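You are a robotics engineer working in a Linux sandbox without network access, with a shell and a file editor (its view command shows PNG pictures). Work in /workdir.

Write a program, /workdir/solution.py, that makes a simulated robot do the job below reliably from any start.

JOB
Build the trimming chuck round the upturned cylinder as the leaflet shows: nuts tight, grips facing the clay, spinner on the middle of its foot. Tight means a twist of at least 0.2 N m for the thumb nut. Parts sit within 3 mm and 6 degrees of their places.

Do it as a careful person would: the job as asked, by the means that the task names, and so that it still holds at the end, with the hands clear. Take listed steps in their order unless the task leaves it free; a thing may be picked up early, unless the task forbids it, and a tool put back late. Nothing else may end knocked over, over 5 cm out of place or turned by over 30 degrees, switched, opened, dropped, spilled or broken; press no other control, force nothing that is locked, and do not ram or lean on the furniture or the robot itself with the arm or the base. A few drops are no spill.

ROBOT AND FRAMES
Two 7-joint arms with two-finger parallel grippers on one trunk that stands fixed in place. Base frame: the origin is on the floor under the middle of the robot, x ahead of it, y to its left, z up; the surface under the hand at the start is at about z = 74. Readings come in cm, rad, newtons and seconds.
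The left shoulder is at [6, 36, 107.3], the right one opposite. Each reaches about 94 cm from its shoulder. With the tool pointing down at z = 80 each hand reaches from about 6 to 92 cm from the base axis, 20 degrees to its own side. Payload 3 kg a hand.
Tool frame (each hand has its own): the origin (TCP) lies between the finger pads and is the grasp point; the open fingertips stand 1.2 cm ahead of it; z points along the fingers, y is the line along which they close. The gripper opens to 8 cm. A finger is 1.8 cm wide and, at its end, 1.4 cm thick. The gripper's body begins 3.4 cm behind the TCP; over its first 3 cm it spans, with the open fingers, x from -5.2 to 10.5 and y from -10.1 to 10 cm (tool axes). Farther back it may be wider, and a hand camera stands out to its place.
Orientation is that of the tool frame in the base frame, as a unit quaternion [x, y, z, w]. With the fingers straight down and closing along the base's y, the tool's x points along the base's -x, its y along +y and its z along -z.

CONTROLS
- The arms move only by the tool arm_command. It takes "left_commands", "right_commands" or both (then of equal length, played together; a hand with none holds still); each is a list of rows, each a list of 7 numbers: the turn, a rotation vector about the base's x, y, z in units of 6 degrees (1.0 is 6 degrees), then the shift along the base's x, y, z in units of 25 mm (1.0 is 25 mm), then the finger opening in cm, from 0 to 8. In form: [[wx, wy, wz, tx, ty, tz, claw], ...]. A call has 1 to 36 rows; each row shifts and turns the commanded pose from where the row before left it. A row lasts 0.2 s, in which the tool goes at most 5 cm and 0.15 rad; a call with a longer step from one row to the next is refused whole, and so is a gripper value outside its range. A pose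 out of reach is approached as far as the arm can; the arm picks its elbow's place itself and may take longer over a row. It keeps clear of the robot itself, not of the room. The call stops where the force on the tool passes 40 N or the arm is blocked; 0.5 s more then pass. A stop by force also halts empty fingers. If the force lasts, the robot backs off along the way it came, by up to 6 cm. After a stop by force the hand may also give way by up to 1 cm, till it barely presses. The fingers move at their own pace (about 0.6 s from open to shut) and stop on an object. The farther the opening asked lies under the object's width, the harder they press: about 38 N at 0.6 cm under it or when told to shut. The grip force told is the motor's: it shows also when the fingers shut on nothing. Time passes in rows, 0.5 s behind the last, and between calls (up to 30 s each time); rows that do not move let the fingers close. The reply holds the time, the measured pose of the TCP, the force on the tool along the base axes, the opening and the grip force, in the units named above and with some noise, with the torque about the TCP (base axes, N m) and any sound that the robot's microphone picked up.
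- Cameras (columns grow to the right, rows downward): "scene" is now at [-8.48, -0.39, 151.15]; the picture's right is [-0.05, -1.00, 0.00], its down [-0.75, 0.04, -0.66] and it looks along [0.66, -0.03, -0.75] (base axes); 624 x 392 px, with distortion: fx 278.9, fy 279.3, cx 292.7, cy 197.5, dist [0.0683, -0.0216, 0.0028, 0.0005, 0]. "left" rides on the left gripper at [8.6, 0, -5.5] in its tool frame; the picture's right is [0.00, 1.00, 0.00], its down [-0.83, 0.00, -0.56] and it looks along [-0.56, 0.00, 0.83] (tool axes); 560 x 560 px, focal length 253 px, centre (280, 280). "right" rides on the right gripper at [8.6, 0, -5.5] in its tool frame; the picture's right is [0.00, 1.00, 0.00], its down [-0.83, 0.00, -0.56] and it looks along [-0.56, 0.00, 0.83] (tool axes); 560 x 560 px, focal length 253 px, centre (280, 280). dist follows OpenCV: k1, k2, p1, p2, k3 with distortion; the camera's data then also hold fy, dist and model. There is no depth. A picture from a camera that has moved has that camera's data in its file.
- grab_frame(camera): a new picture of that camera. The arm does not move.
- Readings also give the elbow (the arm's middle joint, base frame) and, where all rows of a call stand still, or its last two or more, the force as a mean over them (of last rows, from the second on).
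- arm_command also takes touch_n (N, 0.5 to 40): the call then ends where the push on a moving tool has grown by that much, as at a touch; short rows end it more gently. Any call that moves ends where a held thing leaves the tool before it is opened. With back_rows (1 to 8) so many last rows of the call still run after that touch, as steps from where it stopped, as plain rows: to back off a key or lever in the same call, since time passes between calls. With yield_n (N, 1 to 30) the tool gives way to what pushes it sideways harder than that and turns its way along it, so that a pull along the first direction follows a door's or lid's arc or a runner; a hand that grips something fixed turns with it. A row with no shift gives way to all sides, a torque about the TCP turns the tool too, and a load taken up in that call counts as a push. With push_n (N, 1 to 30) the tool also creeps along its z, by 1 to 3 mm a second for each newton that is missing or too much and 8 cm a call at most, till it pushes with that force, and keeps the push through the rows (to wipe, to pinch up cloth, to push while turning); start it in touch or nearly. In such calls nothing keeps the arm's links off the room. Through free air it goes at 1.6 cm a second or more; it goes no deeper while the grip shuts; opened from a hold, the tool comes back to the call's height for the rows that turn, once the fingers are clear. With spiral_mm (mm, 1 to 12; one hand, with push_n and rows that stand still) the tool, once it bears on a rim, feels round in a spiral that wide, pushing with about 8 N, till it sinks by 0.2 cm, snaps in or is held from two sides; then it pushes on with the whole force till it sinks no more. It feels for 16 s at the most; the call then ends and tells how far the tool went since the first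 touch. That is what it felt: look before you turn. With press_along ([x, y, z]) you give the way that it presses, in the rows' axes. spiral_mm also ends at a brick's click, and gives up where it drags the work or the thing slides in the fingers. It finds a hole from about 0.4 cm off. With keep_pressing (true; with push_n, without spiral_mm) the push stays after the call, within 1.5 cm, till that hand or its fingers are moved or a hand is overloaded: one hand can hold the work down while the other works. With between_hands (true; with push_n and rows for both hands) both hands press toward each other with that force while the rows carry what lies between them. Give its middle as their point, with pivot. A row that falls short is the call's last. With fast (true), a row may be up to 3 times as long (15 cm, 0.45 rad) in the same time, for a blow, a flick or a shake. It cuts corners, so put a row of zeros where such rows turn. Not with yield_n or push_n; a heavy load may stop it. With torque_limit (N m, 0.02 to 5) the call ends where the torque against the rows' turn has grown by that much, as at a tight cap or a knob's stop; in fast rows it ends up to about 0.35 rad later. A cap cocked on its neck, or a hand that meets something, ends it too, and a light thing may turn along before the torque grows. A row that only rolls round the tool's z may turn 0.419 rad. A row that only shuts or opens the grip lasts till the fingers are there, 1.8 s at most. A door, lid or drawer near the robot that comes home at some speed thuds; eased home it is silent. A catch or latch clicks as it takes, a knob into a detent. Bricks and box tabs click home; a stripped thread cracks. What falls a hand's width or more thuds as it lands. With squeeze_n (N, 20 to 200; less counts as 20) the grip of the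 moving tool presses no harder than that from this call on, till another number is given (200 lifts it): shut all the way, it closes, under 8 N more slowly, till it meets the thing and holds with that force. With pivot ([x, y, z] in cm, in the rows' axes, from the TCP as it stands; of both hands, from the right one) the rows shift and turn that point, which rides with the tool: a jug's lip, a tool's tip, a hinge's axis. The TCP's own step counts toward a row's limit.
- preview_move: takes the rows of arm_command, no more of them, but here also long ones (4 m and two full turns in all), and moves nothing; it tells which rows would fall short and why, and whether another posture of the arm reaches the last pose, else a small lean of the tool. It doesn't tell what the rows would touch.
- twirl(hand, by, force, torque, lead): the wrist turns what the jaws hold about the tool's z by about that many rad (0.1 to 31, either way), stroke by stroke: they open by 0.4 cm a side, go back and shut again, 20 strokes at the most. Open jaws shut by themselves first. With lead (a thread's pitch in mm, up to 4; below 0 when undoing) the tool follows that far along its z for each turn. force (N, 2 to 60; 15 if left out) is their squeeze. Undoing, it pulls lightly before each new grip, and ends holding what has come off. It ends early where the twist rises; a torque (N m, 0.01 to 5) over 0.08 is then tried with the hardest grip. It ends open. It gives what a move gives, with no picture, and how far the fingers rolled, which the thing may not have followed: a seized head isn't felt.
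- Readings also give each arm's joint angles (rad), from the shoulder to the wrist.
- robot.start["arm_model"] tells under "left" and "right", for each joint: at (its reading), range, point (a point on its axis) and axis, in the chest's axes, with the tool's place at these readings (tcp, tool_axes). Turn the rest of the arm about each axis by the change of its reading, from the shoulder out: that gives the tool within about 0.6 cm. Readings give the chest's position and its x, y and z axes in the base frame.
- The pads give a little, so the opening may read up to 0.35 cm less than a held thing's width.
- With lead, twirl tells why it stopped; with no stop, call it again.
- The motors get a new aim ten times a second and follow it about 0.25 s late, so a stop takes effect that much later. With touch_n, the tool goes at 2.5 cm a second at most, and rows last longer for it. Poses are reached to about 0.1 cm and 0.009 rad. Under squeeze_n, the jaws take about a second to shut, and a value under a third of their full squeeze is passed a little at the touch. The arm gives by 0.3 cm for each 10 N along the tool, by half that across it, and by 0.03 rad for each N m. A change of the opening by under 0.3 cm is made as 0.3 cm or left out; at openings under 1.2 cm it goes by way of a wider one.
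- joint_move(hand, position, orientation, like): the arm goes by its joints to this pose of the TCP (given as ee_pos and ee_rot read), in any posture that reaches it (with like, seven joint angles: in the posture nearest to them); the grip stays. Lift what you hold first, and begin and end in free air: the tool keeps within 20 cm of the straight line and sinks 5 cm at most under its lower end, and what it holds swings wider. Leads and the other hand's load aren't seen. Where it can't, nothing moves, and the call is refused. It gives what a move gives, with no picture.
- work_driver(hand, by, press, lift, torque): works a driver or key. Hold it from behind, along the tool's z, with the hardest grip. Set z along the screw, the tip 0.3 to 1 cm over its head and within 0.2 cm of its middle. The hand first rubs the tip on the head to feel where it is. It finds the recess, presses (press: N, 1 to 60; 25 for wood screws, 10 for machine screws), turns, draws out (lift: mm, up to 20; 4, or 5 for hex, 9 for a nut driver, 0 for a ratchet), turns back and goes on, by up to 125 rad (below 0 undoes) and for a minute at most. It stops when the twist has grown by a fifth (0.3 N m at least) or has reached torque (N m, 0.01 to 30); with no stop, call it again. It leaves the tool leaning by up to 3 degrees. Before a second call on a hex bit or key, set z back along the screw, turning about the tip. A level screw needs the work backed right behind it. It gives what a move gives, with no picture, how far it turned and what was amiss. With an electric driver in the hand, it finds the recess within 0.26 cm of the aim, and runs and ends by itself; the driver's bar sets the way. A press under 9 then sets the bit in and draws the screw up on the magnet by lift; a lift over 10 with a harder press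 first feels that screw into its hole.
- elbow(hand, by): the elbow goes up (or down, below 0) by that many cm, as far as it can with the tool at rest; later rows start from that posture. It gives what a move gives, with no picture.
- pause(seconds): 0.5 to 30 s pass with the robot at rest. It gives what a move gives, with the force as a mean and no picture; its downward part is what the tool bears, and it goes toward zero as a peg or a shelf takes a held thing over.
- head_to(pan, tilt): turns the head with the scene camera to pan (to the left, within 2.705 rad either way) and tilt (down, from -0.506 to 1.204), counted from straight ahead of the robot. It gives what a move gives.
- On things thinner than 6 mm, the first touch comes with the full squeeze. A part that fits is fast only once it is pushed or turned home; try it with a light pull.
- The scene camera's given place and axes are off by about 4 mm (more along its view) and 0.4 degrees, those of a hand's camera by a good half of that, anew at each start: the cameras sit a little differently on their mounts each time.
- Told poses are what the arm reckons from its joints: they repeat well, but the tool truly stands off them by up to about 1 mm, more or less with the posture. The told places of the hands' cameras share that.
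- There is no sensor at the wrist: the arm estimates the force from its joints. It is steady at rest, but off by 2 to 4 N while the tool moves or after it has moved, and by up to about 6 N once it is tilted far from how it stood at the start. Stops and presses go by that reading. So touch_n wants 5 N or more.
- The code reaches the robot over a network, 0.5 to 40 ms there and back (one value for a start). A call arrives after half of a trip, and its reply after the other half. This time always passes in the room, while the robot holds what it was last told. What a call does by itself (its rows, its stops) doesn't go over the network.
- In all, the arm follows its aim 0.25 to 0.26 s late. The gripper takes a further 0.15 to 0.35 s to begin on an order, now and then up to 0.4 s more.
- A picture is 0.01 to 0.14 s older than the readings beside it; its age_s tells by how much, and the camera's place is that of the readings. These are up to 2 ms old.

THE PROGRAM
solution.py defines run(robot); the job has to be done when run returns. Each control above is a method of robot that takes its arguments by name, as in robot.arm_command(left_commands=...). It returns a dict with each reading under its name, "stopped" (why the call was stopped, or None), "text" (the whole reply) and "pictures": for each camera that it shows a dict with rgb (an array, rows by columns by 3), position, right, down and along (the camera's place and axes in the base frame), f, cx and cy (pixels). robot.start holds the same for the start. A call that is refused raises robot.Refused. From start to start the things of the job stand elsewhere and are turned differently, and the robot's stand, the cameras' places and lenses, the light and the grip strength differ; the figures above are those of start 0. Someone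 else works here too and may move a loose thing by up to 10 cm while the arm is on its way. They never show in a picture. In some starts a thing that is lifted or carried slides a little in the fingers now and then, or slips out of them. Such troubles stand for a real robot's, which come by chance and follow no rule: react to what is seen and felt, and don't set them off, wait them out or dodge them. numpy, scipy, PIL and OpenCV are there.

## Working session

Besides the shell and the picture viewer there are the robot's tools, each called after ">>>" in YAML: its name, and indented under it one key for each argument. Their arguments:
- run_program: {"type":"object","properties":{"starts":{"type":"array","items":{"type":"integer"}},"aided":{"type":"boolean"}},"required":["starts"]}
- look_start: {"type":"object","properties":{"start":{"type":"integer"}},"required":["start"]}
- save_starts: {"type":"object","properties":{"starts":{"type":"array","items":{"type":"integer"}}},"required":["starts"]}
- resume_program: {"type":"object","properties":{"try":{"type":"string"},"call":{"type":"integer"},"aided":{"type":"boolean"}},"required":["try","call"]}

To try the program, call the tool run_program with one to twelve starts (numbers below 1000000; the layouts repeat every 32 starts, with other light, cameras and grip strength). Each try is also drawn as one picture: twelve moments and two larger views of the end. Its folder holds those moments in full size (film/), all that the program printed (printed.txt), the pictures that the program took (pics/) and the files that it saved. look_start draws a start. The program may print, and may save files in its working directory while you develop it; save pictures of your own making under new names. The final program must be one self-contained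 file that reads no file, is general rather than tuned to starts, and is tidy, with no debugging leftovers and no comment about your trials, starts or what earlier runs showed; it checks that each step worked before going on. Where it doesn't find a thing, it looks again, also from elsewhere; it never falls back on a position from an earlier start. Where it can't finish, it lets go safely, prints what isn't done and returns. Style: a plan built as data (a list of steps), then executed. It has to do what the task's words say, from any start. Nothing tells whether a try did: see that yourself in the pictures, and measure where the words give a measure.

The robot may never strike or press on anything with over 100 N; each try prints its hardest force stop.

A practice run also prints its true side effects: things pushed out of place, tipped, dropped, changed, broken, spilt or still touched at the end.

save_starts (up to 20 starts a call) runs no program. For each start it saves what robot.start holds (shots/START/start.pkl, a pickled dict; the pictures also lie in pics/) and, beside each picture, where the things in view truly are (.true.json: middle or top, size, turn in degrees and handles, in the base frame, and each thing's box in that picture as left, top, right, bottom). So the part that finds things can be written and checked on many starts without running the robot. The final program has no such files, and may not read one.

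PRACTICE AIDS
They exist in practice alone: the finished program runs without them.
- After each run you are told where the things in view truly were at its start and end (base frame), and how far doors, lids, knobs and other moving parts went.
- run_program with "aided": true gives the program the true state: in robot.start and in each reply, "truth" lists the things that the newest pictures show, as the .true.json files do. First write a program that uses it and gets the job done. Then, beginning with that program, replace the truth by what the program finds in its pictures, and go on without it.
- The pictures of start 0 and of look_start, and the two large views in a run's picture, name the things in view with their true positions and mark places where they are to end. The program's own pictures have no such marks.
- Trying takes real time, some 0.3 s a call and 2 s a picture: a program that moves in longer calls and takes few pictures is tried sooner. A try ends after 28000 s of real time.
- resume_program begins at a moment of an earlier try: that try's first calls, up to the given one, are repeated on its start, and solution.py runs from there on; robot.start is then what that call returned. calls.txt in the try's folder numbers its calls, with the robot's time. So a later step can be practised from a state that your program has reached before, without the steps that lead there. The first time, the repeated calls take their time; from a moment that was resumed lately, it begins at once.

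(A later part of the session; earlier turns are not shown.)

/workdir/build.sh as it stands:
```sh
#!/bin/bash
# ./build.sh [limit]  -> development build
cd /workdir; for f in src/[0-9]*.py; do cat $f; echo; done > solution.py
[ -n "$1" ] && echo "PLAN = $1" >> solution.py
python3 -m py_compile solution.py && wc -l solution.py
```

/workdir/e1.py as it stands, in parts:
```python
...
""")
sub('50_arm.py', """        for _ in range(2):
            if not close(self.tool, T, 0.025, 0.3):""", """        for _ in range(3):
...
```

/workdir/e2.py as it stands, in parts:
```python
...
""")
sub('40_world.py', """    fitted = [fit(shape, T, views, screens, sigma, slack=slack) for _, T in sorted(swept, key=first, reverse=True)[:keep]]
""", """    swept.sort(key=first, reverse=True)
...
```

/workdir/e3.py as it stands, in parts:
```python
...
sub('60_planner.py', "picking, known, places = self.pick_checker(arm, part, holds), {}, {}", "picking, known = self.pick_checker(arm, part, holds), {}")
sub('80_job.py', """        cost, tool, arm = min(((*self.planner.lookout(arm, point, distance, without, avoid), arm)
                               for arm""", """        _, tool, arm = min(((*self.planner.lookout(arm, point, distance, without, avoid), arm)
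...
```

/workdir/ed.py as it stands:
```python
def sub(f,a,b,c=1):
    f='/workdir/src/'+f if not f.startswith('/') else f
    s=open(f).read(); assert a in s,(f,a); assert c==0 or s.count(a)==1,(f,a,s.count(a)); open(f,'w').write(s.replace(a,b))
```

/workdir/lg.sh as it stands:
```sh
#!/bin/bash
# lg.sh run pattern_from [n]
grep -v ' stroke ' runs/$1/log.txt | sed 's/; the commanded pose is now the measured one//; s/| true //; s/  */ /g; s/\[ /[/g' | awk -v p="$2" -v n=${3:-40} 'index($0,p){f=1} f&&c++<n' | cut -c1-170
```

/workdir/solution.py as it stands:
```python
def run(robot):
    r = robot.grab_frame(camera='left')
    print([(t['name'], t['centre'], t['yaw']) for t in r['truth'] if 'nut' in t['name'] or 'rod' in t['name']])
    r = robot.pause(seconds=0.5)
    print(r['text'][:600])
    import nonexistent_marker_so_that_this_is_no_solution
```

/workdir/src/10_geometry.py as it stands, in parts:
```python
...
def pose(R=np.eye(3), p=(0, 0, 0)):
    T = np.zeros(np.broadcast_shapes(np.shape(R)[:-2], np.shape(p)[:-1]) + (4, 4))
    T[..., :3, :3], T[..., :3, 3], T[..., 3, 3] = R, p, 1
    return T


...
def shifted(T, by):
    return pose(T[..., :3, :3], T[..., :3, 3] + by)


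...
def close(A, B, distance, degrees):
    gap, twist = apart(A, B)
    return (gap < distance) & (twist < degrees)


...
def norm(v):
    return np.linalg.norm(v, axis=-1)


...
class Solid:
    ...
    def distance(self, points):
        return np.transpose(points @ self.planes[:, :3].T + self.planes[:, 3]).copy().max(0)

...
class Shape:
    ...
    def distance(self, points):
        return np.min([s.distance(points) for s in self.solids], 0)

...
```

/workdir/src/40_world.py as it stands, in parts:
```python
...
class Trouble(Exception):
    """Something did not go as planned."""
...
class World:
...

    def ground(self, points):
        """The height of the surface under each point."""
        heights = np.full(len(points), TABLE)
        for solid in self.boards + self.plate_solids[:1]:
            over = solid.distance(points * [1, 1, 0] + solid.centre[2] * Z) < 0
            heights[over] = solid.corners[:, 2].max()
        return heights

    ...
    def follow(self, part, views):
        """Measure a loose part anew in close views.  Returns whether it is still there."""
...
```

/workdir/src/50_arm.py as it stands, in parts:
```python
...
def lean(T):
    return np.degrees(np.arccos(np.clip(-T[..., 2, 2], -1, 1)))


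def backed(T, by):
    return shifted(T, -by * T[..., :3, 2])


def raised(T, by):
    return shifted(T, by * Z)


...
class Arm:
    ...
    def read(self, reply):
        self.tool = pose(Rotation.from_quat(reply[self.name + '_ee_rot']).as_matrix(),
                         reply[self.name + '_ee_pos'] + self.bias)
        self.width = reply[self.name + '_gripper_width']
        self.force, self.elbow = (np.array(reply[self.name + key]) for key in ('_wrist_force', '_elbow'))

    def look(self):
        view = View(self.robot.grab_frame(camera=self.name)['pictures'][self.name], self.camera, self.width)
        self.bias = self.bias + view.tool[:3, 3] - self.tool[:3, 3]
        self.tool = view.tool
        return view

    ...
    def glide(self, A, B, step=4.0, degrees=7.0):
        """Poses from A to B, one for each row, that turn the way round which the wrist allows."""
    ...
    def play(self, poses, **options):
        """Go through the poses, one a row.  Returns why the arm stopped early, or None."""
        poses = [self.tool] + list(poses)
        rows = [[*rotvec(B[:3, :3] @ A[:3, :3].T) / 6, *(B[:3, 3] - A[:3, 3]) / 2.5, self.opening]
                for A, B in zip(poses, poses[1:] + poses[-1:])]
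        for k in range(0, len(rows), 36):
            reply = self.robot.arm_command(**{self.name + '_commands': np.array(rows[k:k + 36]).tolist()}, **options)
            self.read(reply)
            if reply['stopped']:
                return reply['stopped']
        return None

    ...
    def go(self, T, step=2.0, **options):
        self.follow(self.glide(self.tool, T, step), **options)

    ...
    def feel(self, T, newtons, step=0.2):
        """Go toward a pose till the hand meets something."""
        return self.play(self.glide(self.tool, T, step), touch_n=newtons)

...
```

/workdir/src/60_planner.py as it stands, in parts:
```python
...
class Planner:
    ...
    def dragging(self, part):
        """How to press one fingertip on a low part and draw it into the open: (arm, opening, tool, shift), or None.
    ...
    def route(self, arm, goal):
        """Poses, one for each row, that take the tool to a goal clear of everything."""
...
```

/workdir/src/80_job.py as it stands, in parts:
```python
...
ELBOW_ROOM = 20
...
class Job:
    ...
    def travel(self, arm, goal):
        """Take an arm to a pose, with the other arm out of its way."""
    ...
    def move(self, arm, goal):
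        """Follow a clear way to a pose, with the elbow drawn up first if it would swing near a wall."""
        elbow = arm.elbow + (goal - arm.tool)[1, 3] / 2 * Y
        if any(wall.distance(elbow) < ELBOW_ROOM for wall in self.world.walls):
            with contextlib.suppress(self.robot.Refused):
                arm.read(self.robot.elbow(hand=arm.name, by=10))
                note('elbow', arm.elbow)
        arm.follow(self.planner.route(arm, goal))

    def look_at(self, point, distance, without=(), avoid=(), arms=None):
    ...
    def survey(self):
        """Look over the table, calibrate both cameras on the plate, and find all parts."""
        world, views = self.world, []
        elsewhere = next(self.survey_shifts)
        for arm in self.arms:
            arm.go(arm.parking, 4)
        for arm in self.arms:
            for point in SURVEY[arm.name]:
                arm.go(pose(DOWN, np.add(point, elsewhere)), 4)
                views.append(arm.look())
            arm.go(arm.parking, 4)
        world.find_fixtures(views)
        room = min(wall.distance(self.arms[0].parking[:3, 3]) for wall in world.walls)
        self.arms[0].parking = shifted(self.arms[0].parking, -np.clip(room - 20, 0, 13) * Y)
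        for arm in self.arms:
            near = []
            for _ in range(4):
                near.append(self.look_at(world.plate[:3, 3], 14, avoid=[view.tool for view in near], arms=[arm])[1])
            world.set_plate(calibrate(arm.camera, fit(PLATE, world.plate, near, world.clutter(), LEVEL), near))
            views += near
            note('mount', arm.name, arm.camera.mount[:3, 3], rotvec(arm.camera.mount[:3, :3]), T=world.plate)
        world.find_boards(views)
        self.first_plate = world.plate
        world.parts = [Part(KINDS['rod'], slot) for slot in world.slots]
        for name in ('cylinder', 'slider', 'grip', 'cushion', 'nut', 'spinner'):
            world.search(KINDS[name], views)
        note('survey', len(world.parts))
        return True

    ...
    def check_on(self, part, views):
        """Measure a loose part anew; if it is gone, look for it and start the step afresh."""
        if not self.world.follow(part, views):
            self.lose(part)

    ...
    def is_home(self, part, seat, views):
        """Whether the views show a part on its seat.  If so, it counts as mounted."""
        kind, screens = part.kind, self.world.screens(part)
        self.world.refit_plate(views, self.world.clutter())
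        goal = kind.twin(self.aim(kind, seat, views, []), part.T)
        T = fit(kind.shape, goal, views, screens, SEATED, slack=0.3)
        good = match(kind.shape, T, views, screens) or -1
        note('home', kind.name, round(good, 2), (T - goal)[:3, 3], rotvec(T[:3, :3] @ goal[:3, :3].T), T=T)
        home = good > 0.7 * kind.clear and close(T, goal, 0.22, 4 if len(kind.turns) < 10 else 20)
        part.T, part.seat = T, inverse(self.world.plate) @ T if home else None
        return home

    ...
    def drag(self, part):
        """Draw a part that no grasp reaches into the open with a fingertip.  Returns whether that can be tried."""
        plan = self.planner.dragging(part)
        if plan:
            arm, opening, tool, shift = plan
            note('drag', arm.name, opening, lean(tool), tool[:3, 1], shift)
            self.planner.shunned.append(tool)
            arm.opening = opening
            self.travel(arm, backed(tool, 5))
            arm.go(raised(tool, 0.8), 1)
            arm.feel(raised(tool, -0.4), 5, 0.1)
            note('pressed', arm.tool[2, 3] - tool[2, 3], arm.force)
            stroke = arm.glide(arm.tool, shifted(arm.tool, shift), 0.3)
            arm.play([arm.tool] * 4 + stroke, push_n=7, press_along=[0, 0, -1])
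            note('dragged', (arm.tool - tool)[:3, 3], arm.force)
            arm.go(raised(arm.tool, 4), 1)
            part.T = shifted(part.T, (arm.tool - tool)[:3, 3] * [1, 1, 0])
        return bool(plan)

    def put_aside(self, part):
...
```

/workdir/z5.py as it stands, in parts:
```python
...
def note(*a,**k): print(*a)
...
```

```bash
cd /workdir && ./build.sh >/dev/null; for s in 030_start{77,67,91,64,65,66,68,69,70,71,72,73} 032_start{74,75,76,79,80,81,82,83,84,85,86}; do echo "$s $(grep '] centre' runs/$s/log.txt | tail -1| sed 's/.*centre//; s/|.*//') $(grep '] home spinner' runs/$s/log.txt | sed 's/.*home spinner//; s/\] \[.*|/]/; s/yaw.*//' | tr '\n' ' ') cyl $(grep '] cylinder' runs/$s/log.txt | tail -1 | sed 's/.*cylinder//; s/yaw.*//')" | tr -s ' '; done; ./lg.sh 032_start75 'mount a spinner' 24
```

```text
030_start77 [ 0.03 -0.07 0.01] 0.9 [ 0.05 -0.02 -0.03] at [66.03 13.49 86.23] cyl [-0.01 0.02 0.02] | at [65.99 13.5 81.37] 
030_start67 [ 0.16 0.15 -0.17] 0.92 [0.01 0.04 0.01] at [68.17 19.98 86.25] cyl [-0.02 -0.01 0.02] | at [68.17 19.95 81.34] 
030_start91 [-0.09 -0.01 0.13] 0.77 [-0.03 0.03 -0.04] at [71. 13.34 86.26] cyl [-0.01 0.01 -0. ] | at [71.04 13.31 81.39] 
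030_start64 [0.01 0.02 0.02] 0.8 [ 0.02 0.04 -0.03] at [69.7 2.09 86.41] cyl [ 0.01 -0.01 0.01] | at [69.71 2.03 81.55] 
030_start65 [ 0.05 0.11 -0.05] 0.81 [ 0.08 0.05 -0.03] at [70.37 3.97 86.25] cyl [ 0. -0.01 -0. ] | at [70.32 3.92 81.37] 
030_start66 [ 0.1 -0.09 -0.07] 0.84 [ 0. 0.1 -0.04] at [66.5 9.2 86.36] cyl [ 0.05 -0. 0.01] | at [66.53 9.07 81.5 ] 
030_start68 [ 0.02 0.14 -0.01] 0.81 [ 0.03 0.02 -0.03] at [65.37 13.25 86.22] cyl [0.15 0.05 0.01] | at [65.36 13.25 81.35] 
030_start69 [-0.01 -0.08 0.06] 0.77 [ 0.03 -0. -0.03] at [65.28 2.13 86.39] cyl [ 0. -0.01 -0.01] | at [65.25 2.14 81.51] 
030_start70 [-0.02 0.01 0.03] 0.75 [-0.04 0.02 -0.03] at [64.31 16.65 86.31] cyl [ 0.03 -0.07 -0.02] | at [64.35 16.63 81.45] 
030_start71 [ 0.02 -0.12 -0.01] 0.89 [-0.02 0.04 -0.04] at [70.61 6.45 86.29] cyl [-0.01 -0.01 0.02] | at [70.65 6.4 81.43] 
030_start72 [ 0.01 -0.07 0.07] 0.84 [-0.01 -0.01 -0.04] at [65.46 -7.09 86.23] cyl [ 0.01 -0.01 0.01] | at [65.48 -7.07 81.37] 
030_start73 [ 0.08 0.25 -0.09] 0.83 [ 0.04 -0.01 0. ] at [71.82 17.53 86.26] cyl [ 0.04 -0.02 0.01] | at [71.78 17.54 81.37] 
032_start74 [-0.01 0.03 0.01] 0.71 [ 0.24 0.32 -0.03] at [66.18 -0.2 86.2 ] 0.73 [ 0.24 0.3 -0.02] at [66.19 -0.23 86.2 ] 0.79 [ 0.01 0.01 -0.03] at [65.96 -0.52 86.19] cyl [ 0.02 0.05 -0.02] | at [65.94 -0.51 81.28] 
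032_start75 [-0.1 0.1 0.02] 0.83 [-0.01 -0.14 0.01] at [70.05 20.51 86.34] cyl [0.01 0.03 0.01] | at [70.07 20.65 81.42] 
032_start76 [ 0.07 -0.16 -0.01] 0.82 [-0.04 -0.01 -0.03] at [67.73 11.15 86.32] cyl [ 0.02 0.01 -0.02] | at [67.77 11.17 81.41] 
032_start79 [0. 0.05 0. ] 0.73 [ 0. 0.03 -0.02] at [70.23 3.53 86.28] cyl [-0.02 0.02 -0.02] | at [70.24 3.54 81.36] 
032_start80 [ 0.16 0.11 -0.06] 0.84 [-0.04 -0.08 -0.04] at [74.97 4.89 86.32] cyl [ 0. 0.01 -0.01] | at [75.03 4.98 81.42] 
032_start81 [ 0.05 -0.04 -0.03] 0.88 [ 0.04 0.09 -0.04] at [69.66 2.61 86.35] cyl [ 0.04 0.02 -0. ] | at [69.64 2.54 81.45] 
032_start82 [-0. -0.04 0.12] 0.84 [-0.03 0.09 -0.04] at [67.81 -3.83 86.33] cyl [0. 0.01 0. ] | at [67.84 -3.92 81.45] 
032_start83 [0.02 0.08 0.02] 0.81 [-0.02 -0.06 -0.03] at [63.63 3.28 86.21] cyl [ 0.07 -0.1 -0.02] | at [63.66 3.33 81.3 ] 
032_start84 [0.03 0.07 0.06] 0.78 [ 0.06 0.07 -0.04] at [72.49 9.81 86.37] cyl [ 0.03 0.02 -0. ] | at [72.44 9.74 81.47] 
032_start85 [-0.12 0.1 0.05] 0.83 [ 0.08 -0.08 -0.03] at [66.71 2.02 86.41] cyl [-0.05 -0. -0.01] | at [66.6 2.08 81.51] 
032_start86 [0.06 0.08 0. ] 0.65 [-0.02 0.05 -0.02] at [70.92 9.31 86.36] cyl [ 0.03 0.05 -0.01] | at [70.98 9.25 81.46] 
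[1570s c844 p113] ===== mount a spinner 0 
[1574s c846 p114] follow spinner 0.89 0.36 2.67 | at [71.49 -13.5 75.53] yaw 4 tilt 0
[1574s c846 p114] move spinner left True 3.7 lean 8 8 open 5.54 
[1576s c847 p114] elbow [32.59 -29.89 125.31] 
[1583s c850 p115] follow spinner 0.75 0.06 3.03 | at [71.45 -13.46 75.54] yaw 1 tilt 0
[1592s c857 p115] gripped 3.57 [-2. -0.9 2.2] 
[1592s c858 p116] record 0.66 0.14 [0.03 0.01 -0.14] [0.73 -1.37 -0.09] | at [71.46 -13.45 75.54] yaw 1 tilt 0
[1597s c861 p117] load [0.46 0.48 1.17 0.48 1.17] [-0.24 0.01 0.12] [-0.14 2.59 0.02] | at [70.4 20.68 89.26] yaw 60 tilt 2
[1597s c861 p117] plate 0.9 0.22 0.7 
[1597s c861 p117] cylinder [-0. 0. 0.01] | at [70.09 20.52 81.46] yaw 44 tilt 0
[1602s c864 p117] touch -0.05 [-2.5 -0.1 7.3] [0. -0.01] 
[1610s c870 p118] plate 0.68 0.11 0.07 
[1610s c870 p118] cylinder [0.01 0.03 0. ] | at [70.06 20.64 81.44] yaw 43 tilt 0
[1610s c870 p118] cylinder [0.01 0.03 0. ] | at [70.06 20.64 81.44] yaw 43 tilt 0
[1610s c870 p118] centre [-0.1 0.1 0.02] | at [70.16 20.57 86.34] yaw 59 tilt 1
[1623s c882 p119] plate 0.7 0.04 0.06 
[1623s c882 p119] cylinder [0.01 0.03 0.01] | at [70.07 20.65 81.42] yaw 43 tilt 0
[1623s c882 p119] home spinner 0.83 [-0.01 -0.14 0.01] [-0.78 -0.17 -1.42] | at [70.05 20.51 86.34] yaw 58 tilt 1
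[1626s c883 p119] !!! t 1626 calls 883 pics 119 real 2486 cpu 101 elbow -37.19 
```

```bash
cd /workdir && grep -v ' stroke ' runs/032_start83/log.txt | grep -B8 -A24 'cannot be taken' | cut -c1-150; for s in 74 75 76 79 80 81 82 83 84 85 86; do f=runs/032_start$s/log.txt; echo "$s lags: $(grep '] lag' $f | awk '{print $5}' | tr '\n' ' ') homes: $(grep -c '] home' $f) spirals $(grep -c '] spiral' $f) setdowns $(grep -c '] set down' $f) again $(grep -c 'push again' $f)"; done
```

```text
[462s c237 p44] gauge 0.87 [-0.    0.01 -0.05] | at [73.15  2.8  78.53] yaw 14 tilt 0
[478s c251 p45] plate 0.95 0.03 0.09 
[478s c251 p45] gauge 0.88 [-0.    0.01 -0.06] | at [73.16  2.8  78.56] yaw 14 tilt 0
[478s c251 p45] lag 24 
[478s c251 p45] ===== mount a nut 120 
[489s c253 p46] follow nut 1.07 0.19 2.01 | at [77.95 18.02 74.94] yaw 24 tilt 20
[492s c255 p47] follow nut 1.06 0.28 5.1 | at [83.56 27.06 74.74] yaw 1 tilt 0
[499s c257 p48] follow nut 1.05 0.09 0.49 | at [77.99 17.99 74.87] yaw 23 tilt 20
[499s c257 p48] !!! mount a nut: the nut cannot be taken 
[513s c261 p49] follow nut 1.07 0.05 0.17 | at [77.96 18.02 74.91] yaw -11 tilt 20
[515s c263 p50] follow nut 1.01 0.01 1.25 | at [83.55 27.06 74.74] yaw -0 tilt 0
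[523s c265 p51] follow nut 1.03 0.02 0.48 | at [77.98 18.01 74.92] yaw -10 tilt 20
[523s c265 p51] move nut left False 11.2 lean 0 False open 5.75 
[526s c267 p52] follow nut 0.97 0.18 0.74 | at [78.06 17.98 74.76] yaw -11 tilt 19
[534s c272 p52] !!! mount a nut: the left fingers met something 
[545s c276 p53] follow nut 1.06 0.19 0.59 | at [77.97 18.03 74.92] yaw -11 tilt 20
[547s c278 p54] follow nut 1.06 0.02 0.52 | at [83.53 27.07 74.74] yaw 0 tilt 0
[555s c280 p55] follow nut 1.05 0.02 0.65 | at [77.98 18.01 74.92] yaw -11 tilt 20
[555s c280 p55] move nut left False 12.6 lean 0 False open 5.78 
[559s c282 p56] follow nut 1.04 0.11 0.22 | at [78.03 17.99 74.83] yaw -11 tilt 20
[570s c291 p56] gripped 2.7 [-2.3  0.4 10.8] 
[570s c292 p57] record 0.12 0.01 [-0.25 -0.03  0.12] [-0.1   2.37  0.01] | at [77.96 17.81 74.82] yaw -22 tilt 5
[572s c293 p57] set down 3 [39.94  4.04 76.23] 
[588s c302 p58] follow nut 1.05 0.38 13.53 | at [40.09  4.34 74.74] yaw -16 tilt 0
[588s c302 p58] move nut left True 0.8 lean 0 0 open 4.3 
[590s c304 p59] follow nut 1.01 0.01 0.11 | at [40.07  4.34 74.74] yaw 20 tilt 0
[601s c313 p59] gripped 2.46 [-1.1 -0.9  1.5] 
[601s c314 p60] record 1.03 0.29 [-0.09 -0.02  0.13] [ 0.4  -0.2  -0.46] | at [40.04  4.24 74.73] yaw -16 tilt 0
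[606s c317 p61] load [0.92 0.93 0.92 0.93 0.92] [0. 0. 0.] [ 0. -0.  0.] | at [59.18 11.08 82.8 ] yaw -25 tilt 0
[606s c317 p61] plate 0.98 0.03 0.18 
[612s c322 p61] touch 0.76 [-0.3 -0.5  0.8] [-0.04 -0.09] 
[613s c324 p62] load [0.93 0.94 0.95 0.94 0.95] [0. 0. 0.] [-0. -0. -0.] | at [59.2  11.14 82.78] yaw -25 tilt 0
[613s c324 p62] plate 1.0 0.04 0.05 
74 lags: 26 24 24  homes: 17 spirals 4 setdowns 0 again 0
75 lags: 23 24 36 24  homes: 15 spirals 4 setdowns 1 again 0
76 lags: 24 23 24  homes: 15 spirals 1 setdowns 2 again 0
79 lags: 24 24 23  homes: 16 spirals 0 setdowns 3 again 0
80 lags: 22 23 24  homes: 15 spirals 3 setdowns 1 again 0
81 lags: 24 23 24  homes: 15 spirals 1 setdowns 2 again 0
82 lags: 24 23 25  homes: 15 spirals 1 setdowns 4 again 0
83 lags: 24 23 23  homes: 15 spirals 3 setdowns 1 again 0
84 lags: 24 23 24  homes: 15 spirals 0 setdowns 1 again 0
85 lags: 25 23 23  homes: 15 spirals 0 setdowns 4 again 0
86 lags: 23 24 24  homes: 15 spirals 1 setdowns 2 again 0
```

```bash
cd /workdir && ./lg.sh 032_start74 'mount a spinner' 40 | grep -v '] cylinder'; grep -B12 -A3 'lag 36' runs/032_start75/log.txt | cut -c1-130;  grep -B12 -A3 'lag 1 ' runs/030_start71/log.txt | cut -c1-130
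```

```text
[1427s c810 p107] ===== mount a spinner 0 
[1431s c812 p108] follow spinner 0.78 0.1 1.54 | at [66.41 -33.4 75.29] yaw -1 tilt 1
[1431s c812 p108] move spinner right True 2.1 lean 0 1 open 5.54 
[1436s c814 p109] follow spinner 0.71 0.09 3.35 | at [66.38 -33.43 75.37] yaw -4 tilt 1
[1448s c823 p109] gripped 3.6 [2.2 0.2 -0.9] 
[1448s c824 p110] record 0.69 0.41 [-0.04 -0.01 -0.01] [0.51 1.49 -0.02] | at [66.4 -33.42 75.37] yaw -5 tilt 1
[1453s c827 p111] load [0.52 0.54 0.67 0.54 0.67] [0. 0. -0.] [0. 0. 0.] | at [66.06 -0.54 89.18] yaw -78 tilt 0
[1453s c827 p111] plate 0.89 0.05 0.13 
[1460s c832 p111] touch -0.08 [1.1 1. 2.3] [0.01 -0.03] 
[1467s c838 p112] plate 0.75 0.07 0.12 
[1467s c838 p112] centre [-0.02 0.06 0.12] | at [65.85 -0.56 86.12] yaw -80 tilt 0
[1480s c850 p113] plate 0.72 0.03 0.11 
[1480s c850 p113] home spinner 0.71 [0.24 0.32 -0.03] [-0.02 -0.17 -1.36] | at [66.18 -0.2 86.2 ] yaw -80 tilt 0
[1484s c852 p114] plate 0.8 0.01 0.09 
[1484s c852 p114] home spinner 0.73 [0.24 0.3 -0.02] [-0.1 0.04 -1.98] | at [66.19 -0.23 86.2 ] yaw -81 tilt 0
[1484s c852 p114] follow spinner 0.79 0.04 2.1 | at [66.19 -0.22 86.17] yaw -82 tilt 1
[1486s c854 p115] follow spinner 1.01 0.17 1.91 | at [66.27 -0.16 86.03] yaw -84 tilt 1
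[1486s c854 p115] move spinner right True 1.2 lean 1 0 open 5.54 
[1488s c856 p116] follow spinner 0.55 0.29 3.07 | at [66.14 -0.25 86.27] yaw -86 tilt 2
[1488s c856 p116] move spinner right True 0.8 lean 0 2 open 5.54 
[1490s c858 p117] follow spinner 0.58 0.07 1.0 | at [66.17 -0.23 86.22] yaw -85 tilt 2
[1501s c867 p117] gripped 3.57 [0.8 0.3 -1.7] 
[1501s c868 p118] record 0.98 0.56 [-0.15 0. 0.11] [-0.38 -2.5 -0. ] | at [66.16 -0.22 86.22] yaw -85 tilt 2
[1504s c871 p119] load [0.53 0.53 0.64 0.53 0.64] [-0. -0. 0.] [0. -0. -0.] | at [65.91 -0.63 89.26] yaw -79 tilt 0
[1504s c871 p119] plate 0.89 0.04 0.22 
[1510s c876 p119] touch 0.02 [0.6 -0.3 4.4] [0.05 0.02] 
[1518s c882 p120] plate 0.67 0.03 0.11 
[1518s c882 p120] centre [-0.01 0.03 0.01] | at [65.98 -0.52 86.21] yaw -78 tilt 0
[1529s c891 p121] plate 0.69 0.02 0.17 
[1529s c891 p121] home spinner 0.79 [0.01 0.01 -0.03] [0.08 0.07 0.3 ] | at [65.96 -0.52 86.19] yaw -78 tilt 0
[1532s c892 p121] !!! t 1532 calls 892 pics 121 real 2356 cpu 73 elbow -39.4 
[1049s c510 p61] stroke 10 2.47 [-11.   -0.7   0.6] 
[1063s c514 p61] stroke 11 2.47 [-12.1  -1.1   6.4] 
[1076s c518 p61] stroke 12 2.47 [-9.5 -5.3  1.3] 
[1090s c522 p61] stroke 13 2.53 [-19.4  -3.   11. ] 
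[1095s c526 p62] plate 0.66 0.03 0.89 
[1095s c526 p62] gauge 0.87 [-0.    0.01 -0.06] | at [65.27 12.47 78.57] yaw 16 tilt 0
[1095s c526 p62] strokes left 0 36 
[1097s c528 p63] plate 0.62 0.04 0.13 
[1097s c528 p63] gauge 0.8 [ 0.    0.   -0.06] | at [65.29 12.48 78.55] yaw 17 tilt 0
[1108s c538 p63] stroke 0 2.45 [-2.9 -1.6  6.2] 
[1113s c542 p64] plate 0.55 0.06 0.05 
[1113s c542 p64] gauge 0.87 [ 0.    0.   -0.06] | at [65.24 12.45 78.57] yaw 28 tilt 0
[1113s c542 p64] lag 36 
[1113s c542 p64] strokes left 0 84 
[1118s c544 p65] plate 0.81 0.05 0.07 
[1118s c544 p65] gauge 0.81 [ 0.01  0.01 -0.06] | at [65.24 12.51 78.56] yaw 27 tilt 0
[721s c363 p49] stroke 10 2.48 [ 3.3 -1.4 -7.9] 
[735s c367 p49] stroke 11 2.51 [-7.6 -4.4  7.2] 
[748s c371 p49] stroke 12 2.46 [-7.   5.4 -0.4] 
[761s c375 p49] stroke 13 2.45 [-6.5 14.5  3.5] 
[766s c379 p50] plate 1.26 0.08 0.2 
[766s c379 p50] gauge 0.88 [ 0.01  0.   -0.05] | at [65.61 14.41 78.7 ] yaw 25 tilt 0
[766s c379 p50] strokes left 0 36 
[770s c381 p51] plate 1.03 0.03 0.04 
[770s c381 p51] gauge 0.9 [ 0.01  0.   -0.04] | at [65.63 14.41 78.69] yaw 24 tilt 0
[781s c391 p51] stroke 0 2.45 [ 3.1 -2.5  0.9] 
[786s c395 p52] plate 1.22 0.02 0.09 
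[786s c395 p52] gauge 0.87 [ 0.01 -0.   -0.06] | at [65.61 14.4  78.65] yaw 1 tilt 0
[786s c395 p52] lag 1 
[786s c395 p52] strokes left 0 96 
[791s c397 p53] plate 0.97 0.04 0.11 
[791s c397 p53] gauge 0.84 [-0.    0.01 -0.03] | at [65.6  14.43 78.72] yaw 2 tilt 0
```

```bash
cd /workdir && cat > e4.py <<'EOF'
from ed import sub
sub('50_arm.py', """        poses = [self.tool] + list(poses)
""", """        poses = [self.tool] + self.glide(self.tool, poses[0], 4.5, 8.2)[:-1] + list(poses)
""")
sub('80_job.py', '''        """Follow a clear way to a pose, with the elbow drawn up first if it would swing near a wall."""
        elbow = arm.elbow + (goal - arm.tool)[1, 3] / 2 * Y
        if any(wall.distance(elbow) < ELBOW_ROOM for wall in self.world.walls):
            with contextlib.suppress(self.robot.Refused):
                arm.read(self.robot.elbow(hand=arm.name, by=10))
                note('elbow', arm.elbow)
        arm.follow(self.planner.route(arm, goal))
''', '''        """Follow a clear way to a pose.  Near a wall go in short stretches, and draw the elbow in if it swings out."""
        poses = self.planner.route(arm, goal)
        while poses:
            if self.world.room(arm.elbow) < ELBOW_ROOM:
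                with contextlib.suppress(self.robot.Refused):
                    note('elbow', arm.elbow, self.world.room(arm.elbow))
                    arm.read(self.robot.elbow(hand=arm.name, by=10))
                    note('   now', arm.elbow)
            rows = max(2, int((self.world.room(arm.elbow) - ELBOW_ROOM) / 2) + 2)
            arm.follow(poses[:rows])
            poses = poses[rows:]
''')
sub('80_job.py', '''        room = min(wall.distance(self.arms[0].parking[:3, 3]) for wall in world.walls)
''', '''        room = world.room(self.arms[0].parking[:3, 3])
''')
sub('40_world.py', '''    def ground(self, points):
''', '''    def room(self, point):
        return min((wall.distance(point) for wall in self.walls), default=100)

    def ground(self, points):
''')
sub('80_job.py', '''        plan = self.planner.dragging(part)
        if plan:
            arm, opening, tool, shift = plan
            note('drag', arm.name, opening, lean(tool), tool[:3, 1], shift)
            self.planner.shunned.append(tool)
            arm.opening = opening
            self.travel(arm, backed(tool, 5))
            arm.go(raised(tool, 0.8), 1)
            arm.feel(raised(tool, -0.4), 5, 0.1)
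            note('pressed', arm.tool[2, 3] - tool[2, 3], arm.force)
            stroke = arm.glide(arm.tool, shifted(arm.tool, shift), 0.3)
            arm.play([arm.tool] * 4 + stroke, push_n=7, press_along=[0, 0, -1])
            note('dragged', (arm.tool - tool)[:3, 3], arm.force)
            arm.go(raised(arm.tool, 4), 1)
            part.T = shifted(part.T, (arm.tool - tool)[:3, 3] * [1, 1, 0])
        return bool(plan)
''', '''        plan, before = self.planner.dragging(part), part.middle
        if plan is None:
            return False
        arm, opening, tool, shift = plan
        note('drag', arm.name, opening, lean(tool), tool[:3, 1], shift)
        arm.opening = opening
        self.travel(arm, backed(tool, 5))
        self.planner.shunned.append(tool)
        self.check_on(part, [arm.look()])
        if norm(part.middle - before) > 0.7:
            raise Trouble(f'the {part.kind.name} has moved')
        arm.go(raised(tool, 0.8), 1)
        if not arm.feel(raised(tool, -0.7), 5, 0.1):
            raise Trouble(f'the fingertip missed the {part.kind.name}')
        note('pressed', arm.tool[2, 3] - tool[2, 3], arm.force)
        stroke = arm.glide(arm.tool, shifted(arm.tool, shift), 0.3)
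        arm.play([arm.tool] * 4 + stroke, push_n=7, press_along=[0, 0, -1])
        note('dragged', (arm.tool - tool)[:3, 3], arm.force)
        arm.go(raised(arm.tool, 4), 1)
        part.T = shifted(part.T, (arm.tool - tool)[:3, 3] * [1, 1, 0])
        return True
''')
sub('80_job.py', '''        home = good > 0.7 * kind.clear and close(T, goal, 0.22, 4 if len(kind.turns) < 10 else 20)
''', '''        leeway = 0.17 if kind.shape is SPINNER else 0.22, 4 if len(kind.turns) < 10 else 20
        home = good > 0.7 * kind.clear and close(T, goal, *leeway)
''')
EOF
python3 e4.py && grep -n "walls" src/*.py | cut -c1-170
```

```text
src/40_world.py:79:        self.boards, self.furniture, self.walls, self.cloth = [], [], [], []
src/40_world.py:106:        return self.screens(*without) + self.boards + self.walls + self.cloth + [TABLE_TOP]
src/40_world.py:109:        return min((wall.distance(point) for wall in self.walls), default=100)
src/40_world.py:136:        """Find the boards, the plate between them, the leaflet, the walls and the cloth."""
src/40_world.py:144:        self.walls = [box((leaflet[0, 3] + 9, 300), (-300, 300), (0, 300), berth=(1, 3))]
src/40_world.py:149:            self.walls.append(box((-100, 300), (-300, points[:shape[1], 1][purple].max()), (0, 300), berth=(1, 4)))
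src/40_world.py:272:        for solid in self.walls + self.cloth + [self.leaflet]:
src/80_job.py:102:                if min(solid.distance(point) for solid in self.world.walls + [self.world.leaflet]) > 1:
```

```bash
cd /workdir && ls && ./build.sh && python -c "import ast;ast.parse(open('solution.py').read())" && wc -l solution.py src/*.py && cat final.sh build.sh lg.sh
```

```text
__pycache__
a1.py
a2.py
a3.py
a4.py
base.py
build.sh
c1.py
c2.py
c3.py
dev.py
drag_exp.txt
e1.py
e2.py
e3.py
e4.py
ed.py
exp2.txt
exp3.txt
final.sh
flip_exp.txt
lg.sh
m1.py
m2.py
m3.py
mont.py
mounts.pkl
p1.py
pics
planner_fishing.bak
q5.npy
runs
shots
solution.py
src
start0
t1.py
t10.py
t11.py
t12.py
t13.py
t14.py
t15.py
t16.py
t2.py
t3.py
t4.py
t5.py
t6.py
t7.py
t8.py
t9.py
tab.py
u1.py
u2.py
u3.py
u4.py
u5.py
u6.py
u7.py
u8.py
u9.py
v
w1.py
w2.py
w3.py
w4.py
w5.py
w6.py
w7.py
w8.py
x1.py
x2.py
x3.py
x4.py
x5.py
y1.py
y10.py
y11.py
y2.py
y3.py
y4.py
y5.py
y6.py
y7.py
y8.py
y9.py
z1.py
z2.py
z3.py
z4.py
z5.py
1993 solution.py
  1993 solution.py
   206 src/10_geometry.py
   127 src/20_things.py
   288 src/30_vision.py
   296 src/40_world.py
   138 src/50_arm.py
   319 src/60_planner.py
    28 src/70_plan.py
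   537 src/80_job.py
    45 src/90_dev.py
  3977 total
#!/bin/bash
# ./final.sh -> solution.py without the development aids
cd /workdir; python3 - <<'PY'
import glob, re
parts = [open(f).read().strip('\n') for f in sorted(glob.glob('src/[0-8]*.py'))]
text = '\n\n\n'.join(parts) + '\n'
text = ''.join(l for l in text.splitlines(True) if not re.match(r'\s*note\(', l))
open('solution.py', 'w').write(text)
PY
python3 -m py_compile solution.py && wc -l solution.py && md5sum solution.py
#!/bin/bash
# ./build.sh [limit]  -> development build
cd /workdir; for f in src/[0-9]*.py; do cat $f; echo; done > solution.py
[ -n "$1" ] && echo "PLAN = $1" >> solution.py
python3 -m py_compile solution.py && wc -l solution.py
#!/bin/bash
# lg.sh run pattern_from [n]
grep -v ' stroke ' runs/$1/log.txt | sed 's/; the commanded pose is now the measured one//; s/| true //; s/  */ /g; s/\[ /[/g' | awk -v p="$2" -v n=${3:-40} 'index($0,p){f=1} f&&c++<n' | cut -c1-170
```

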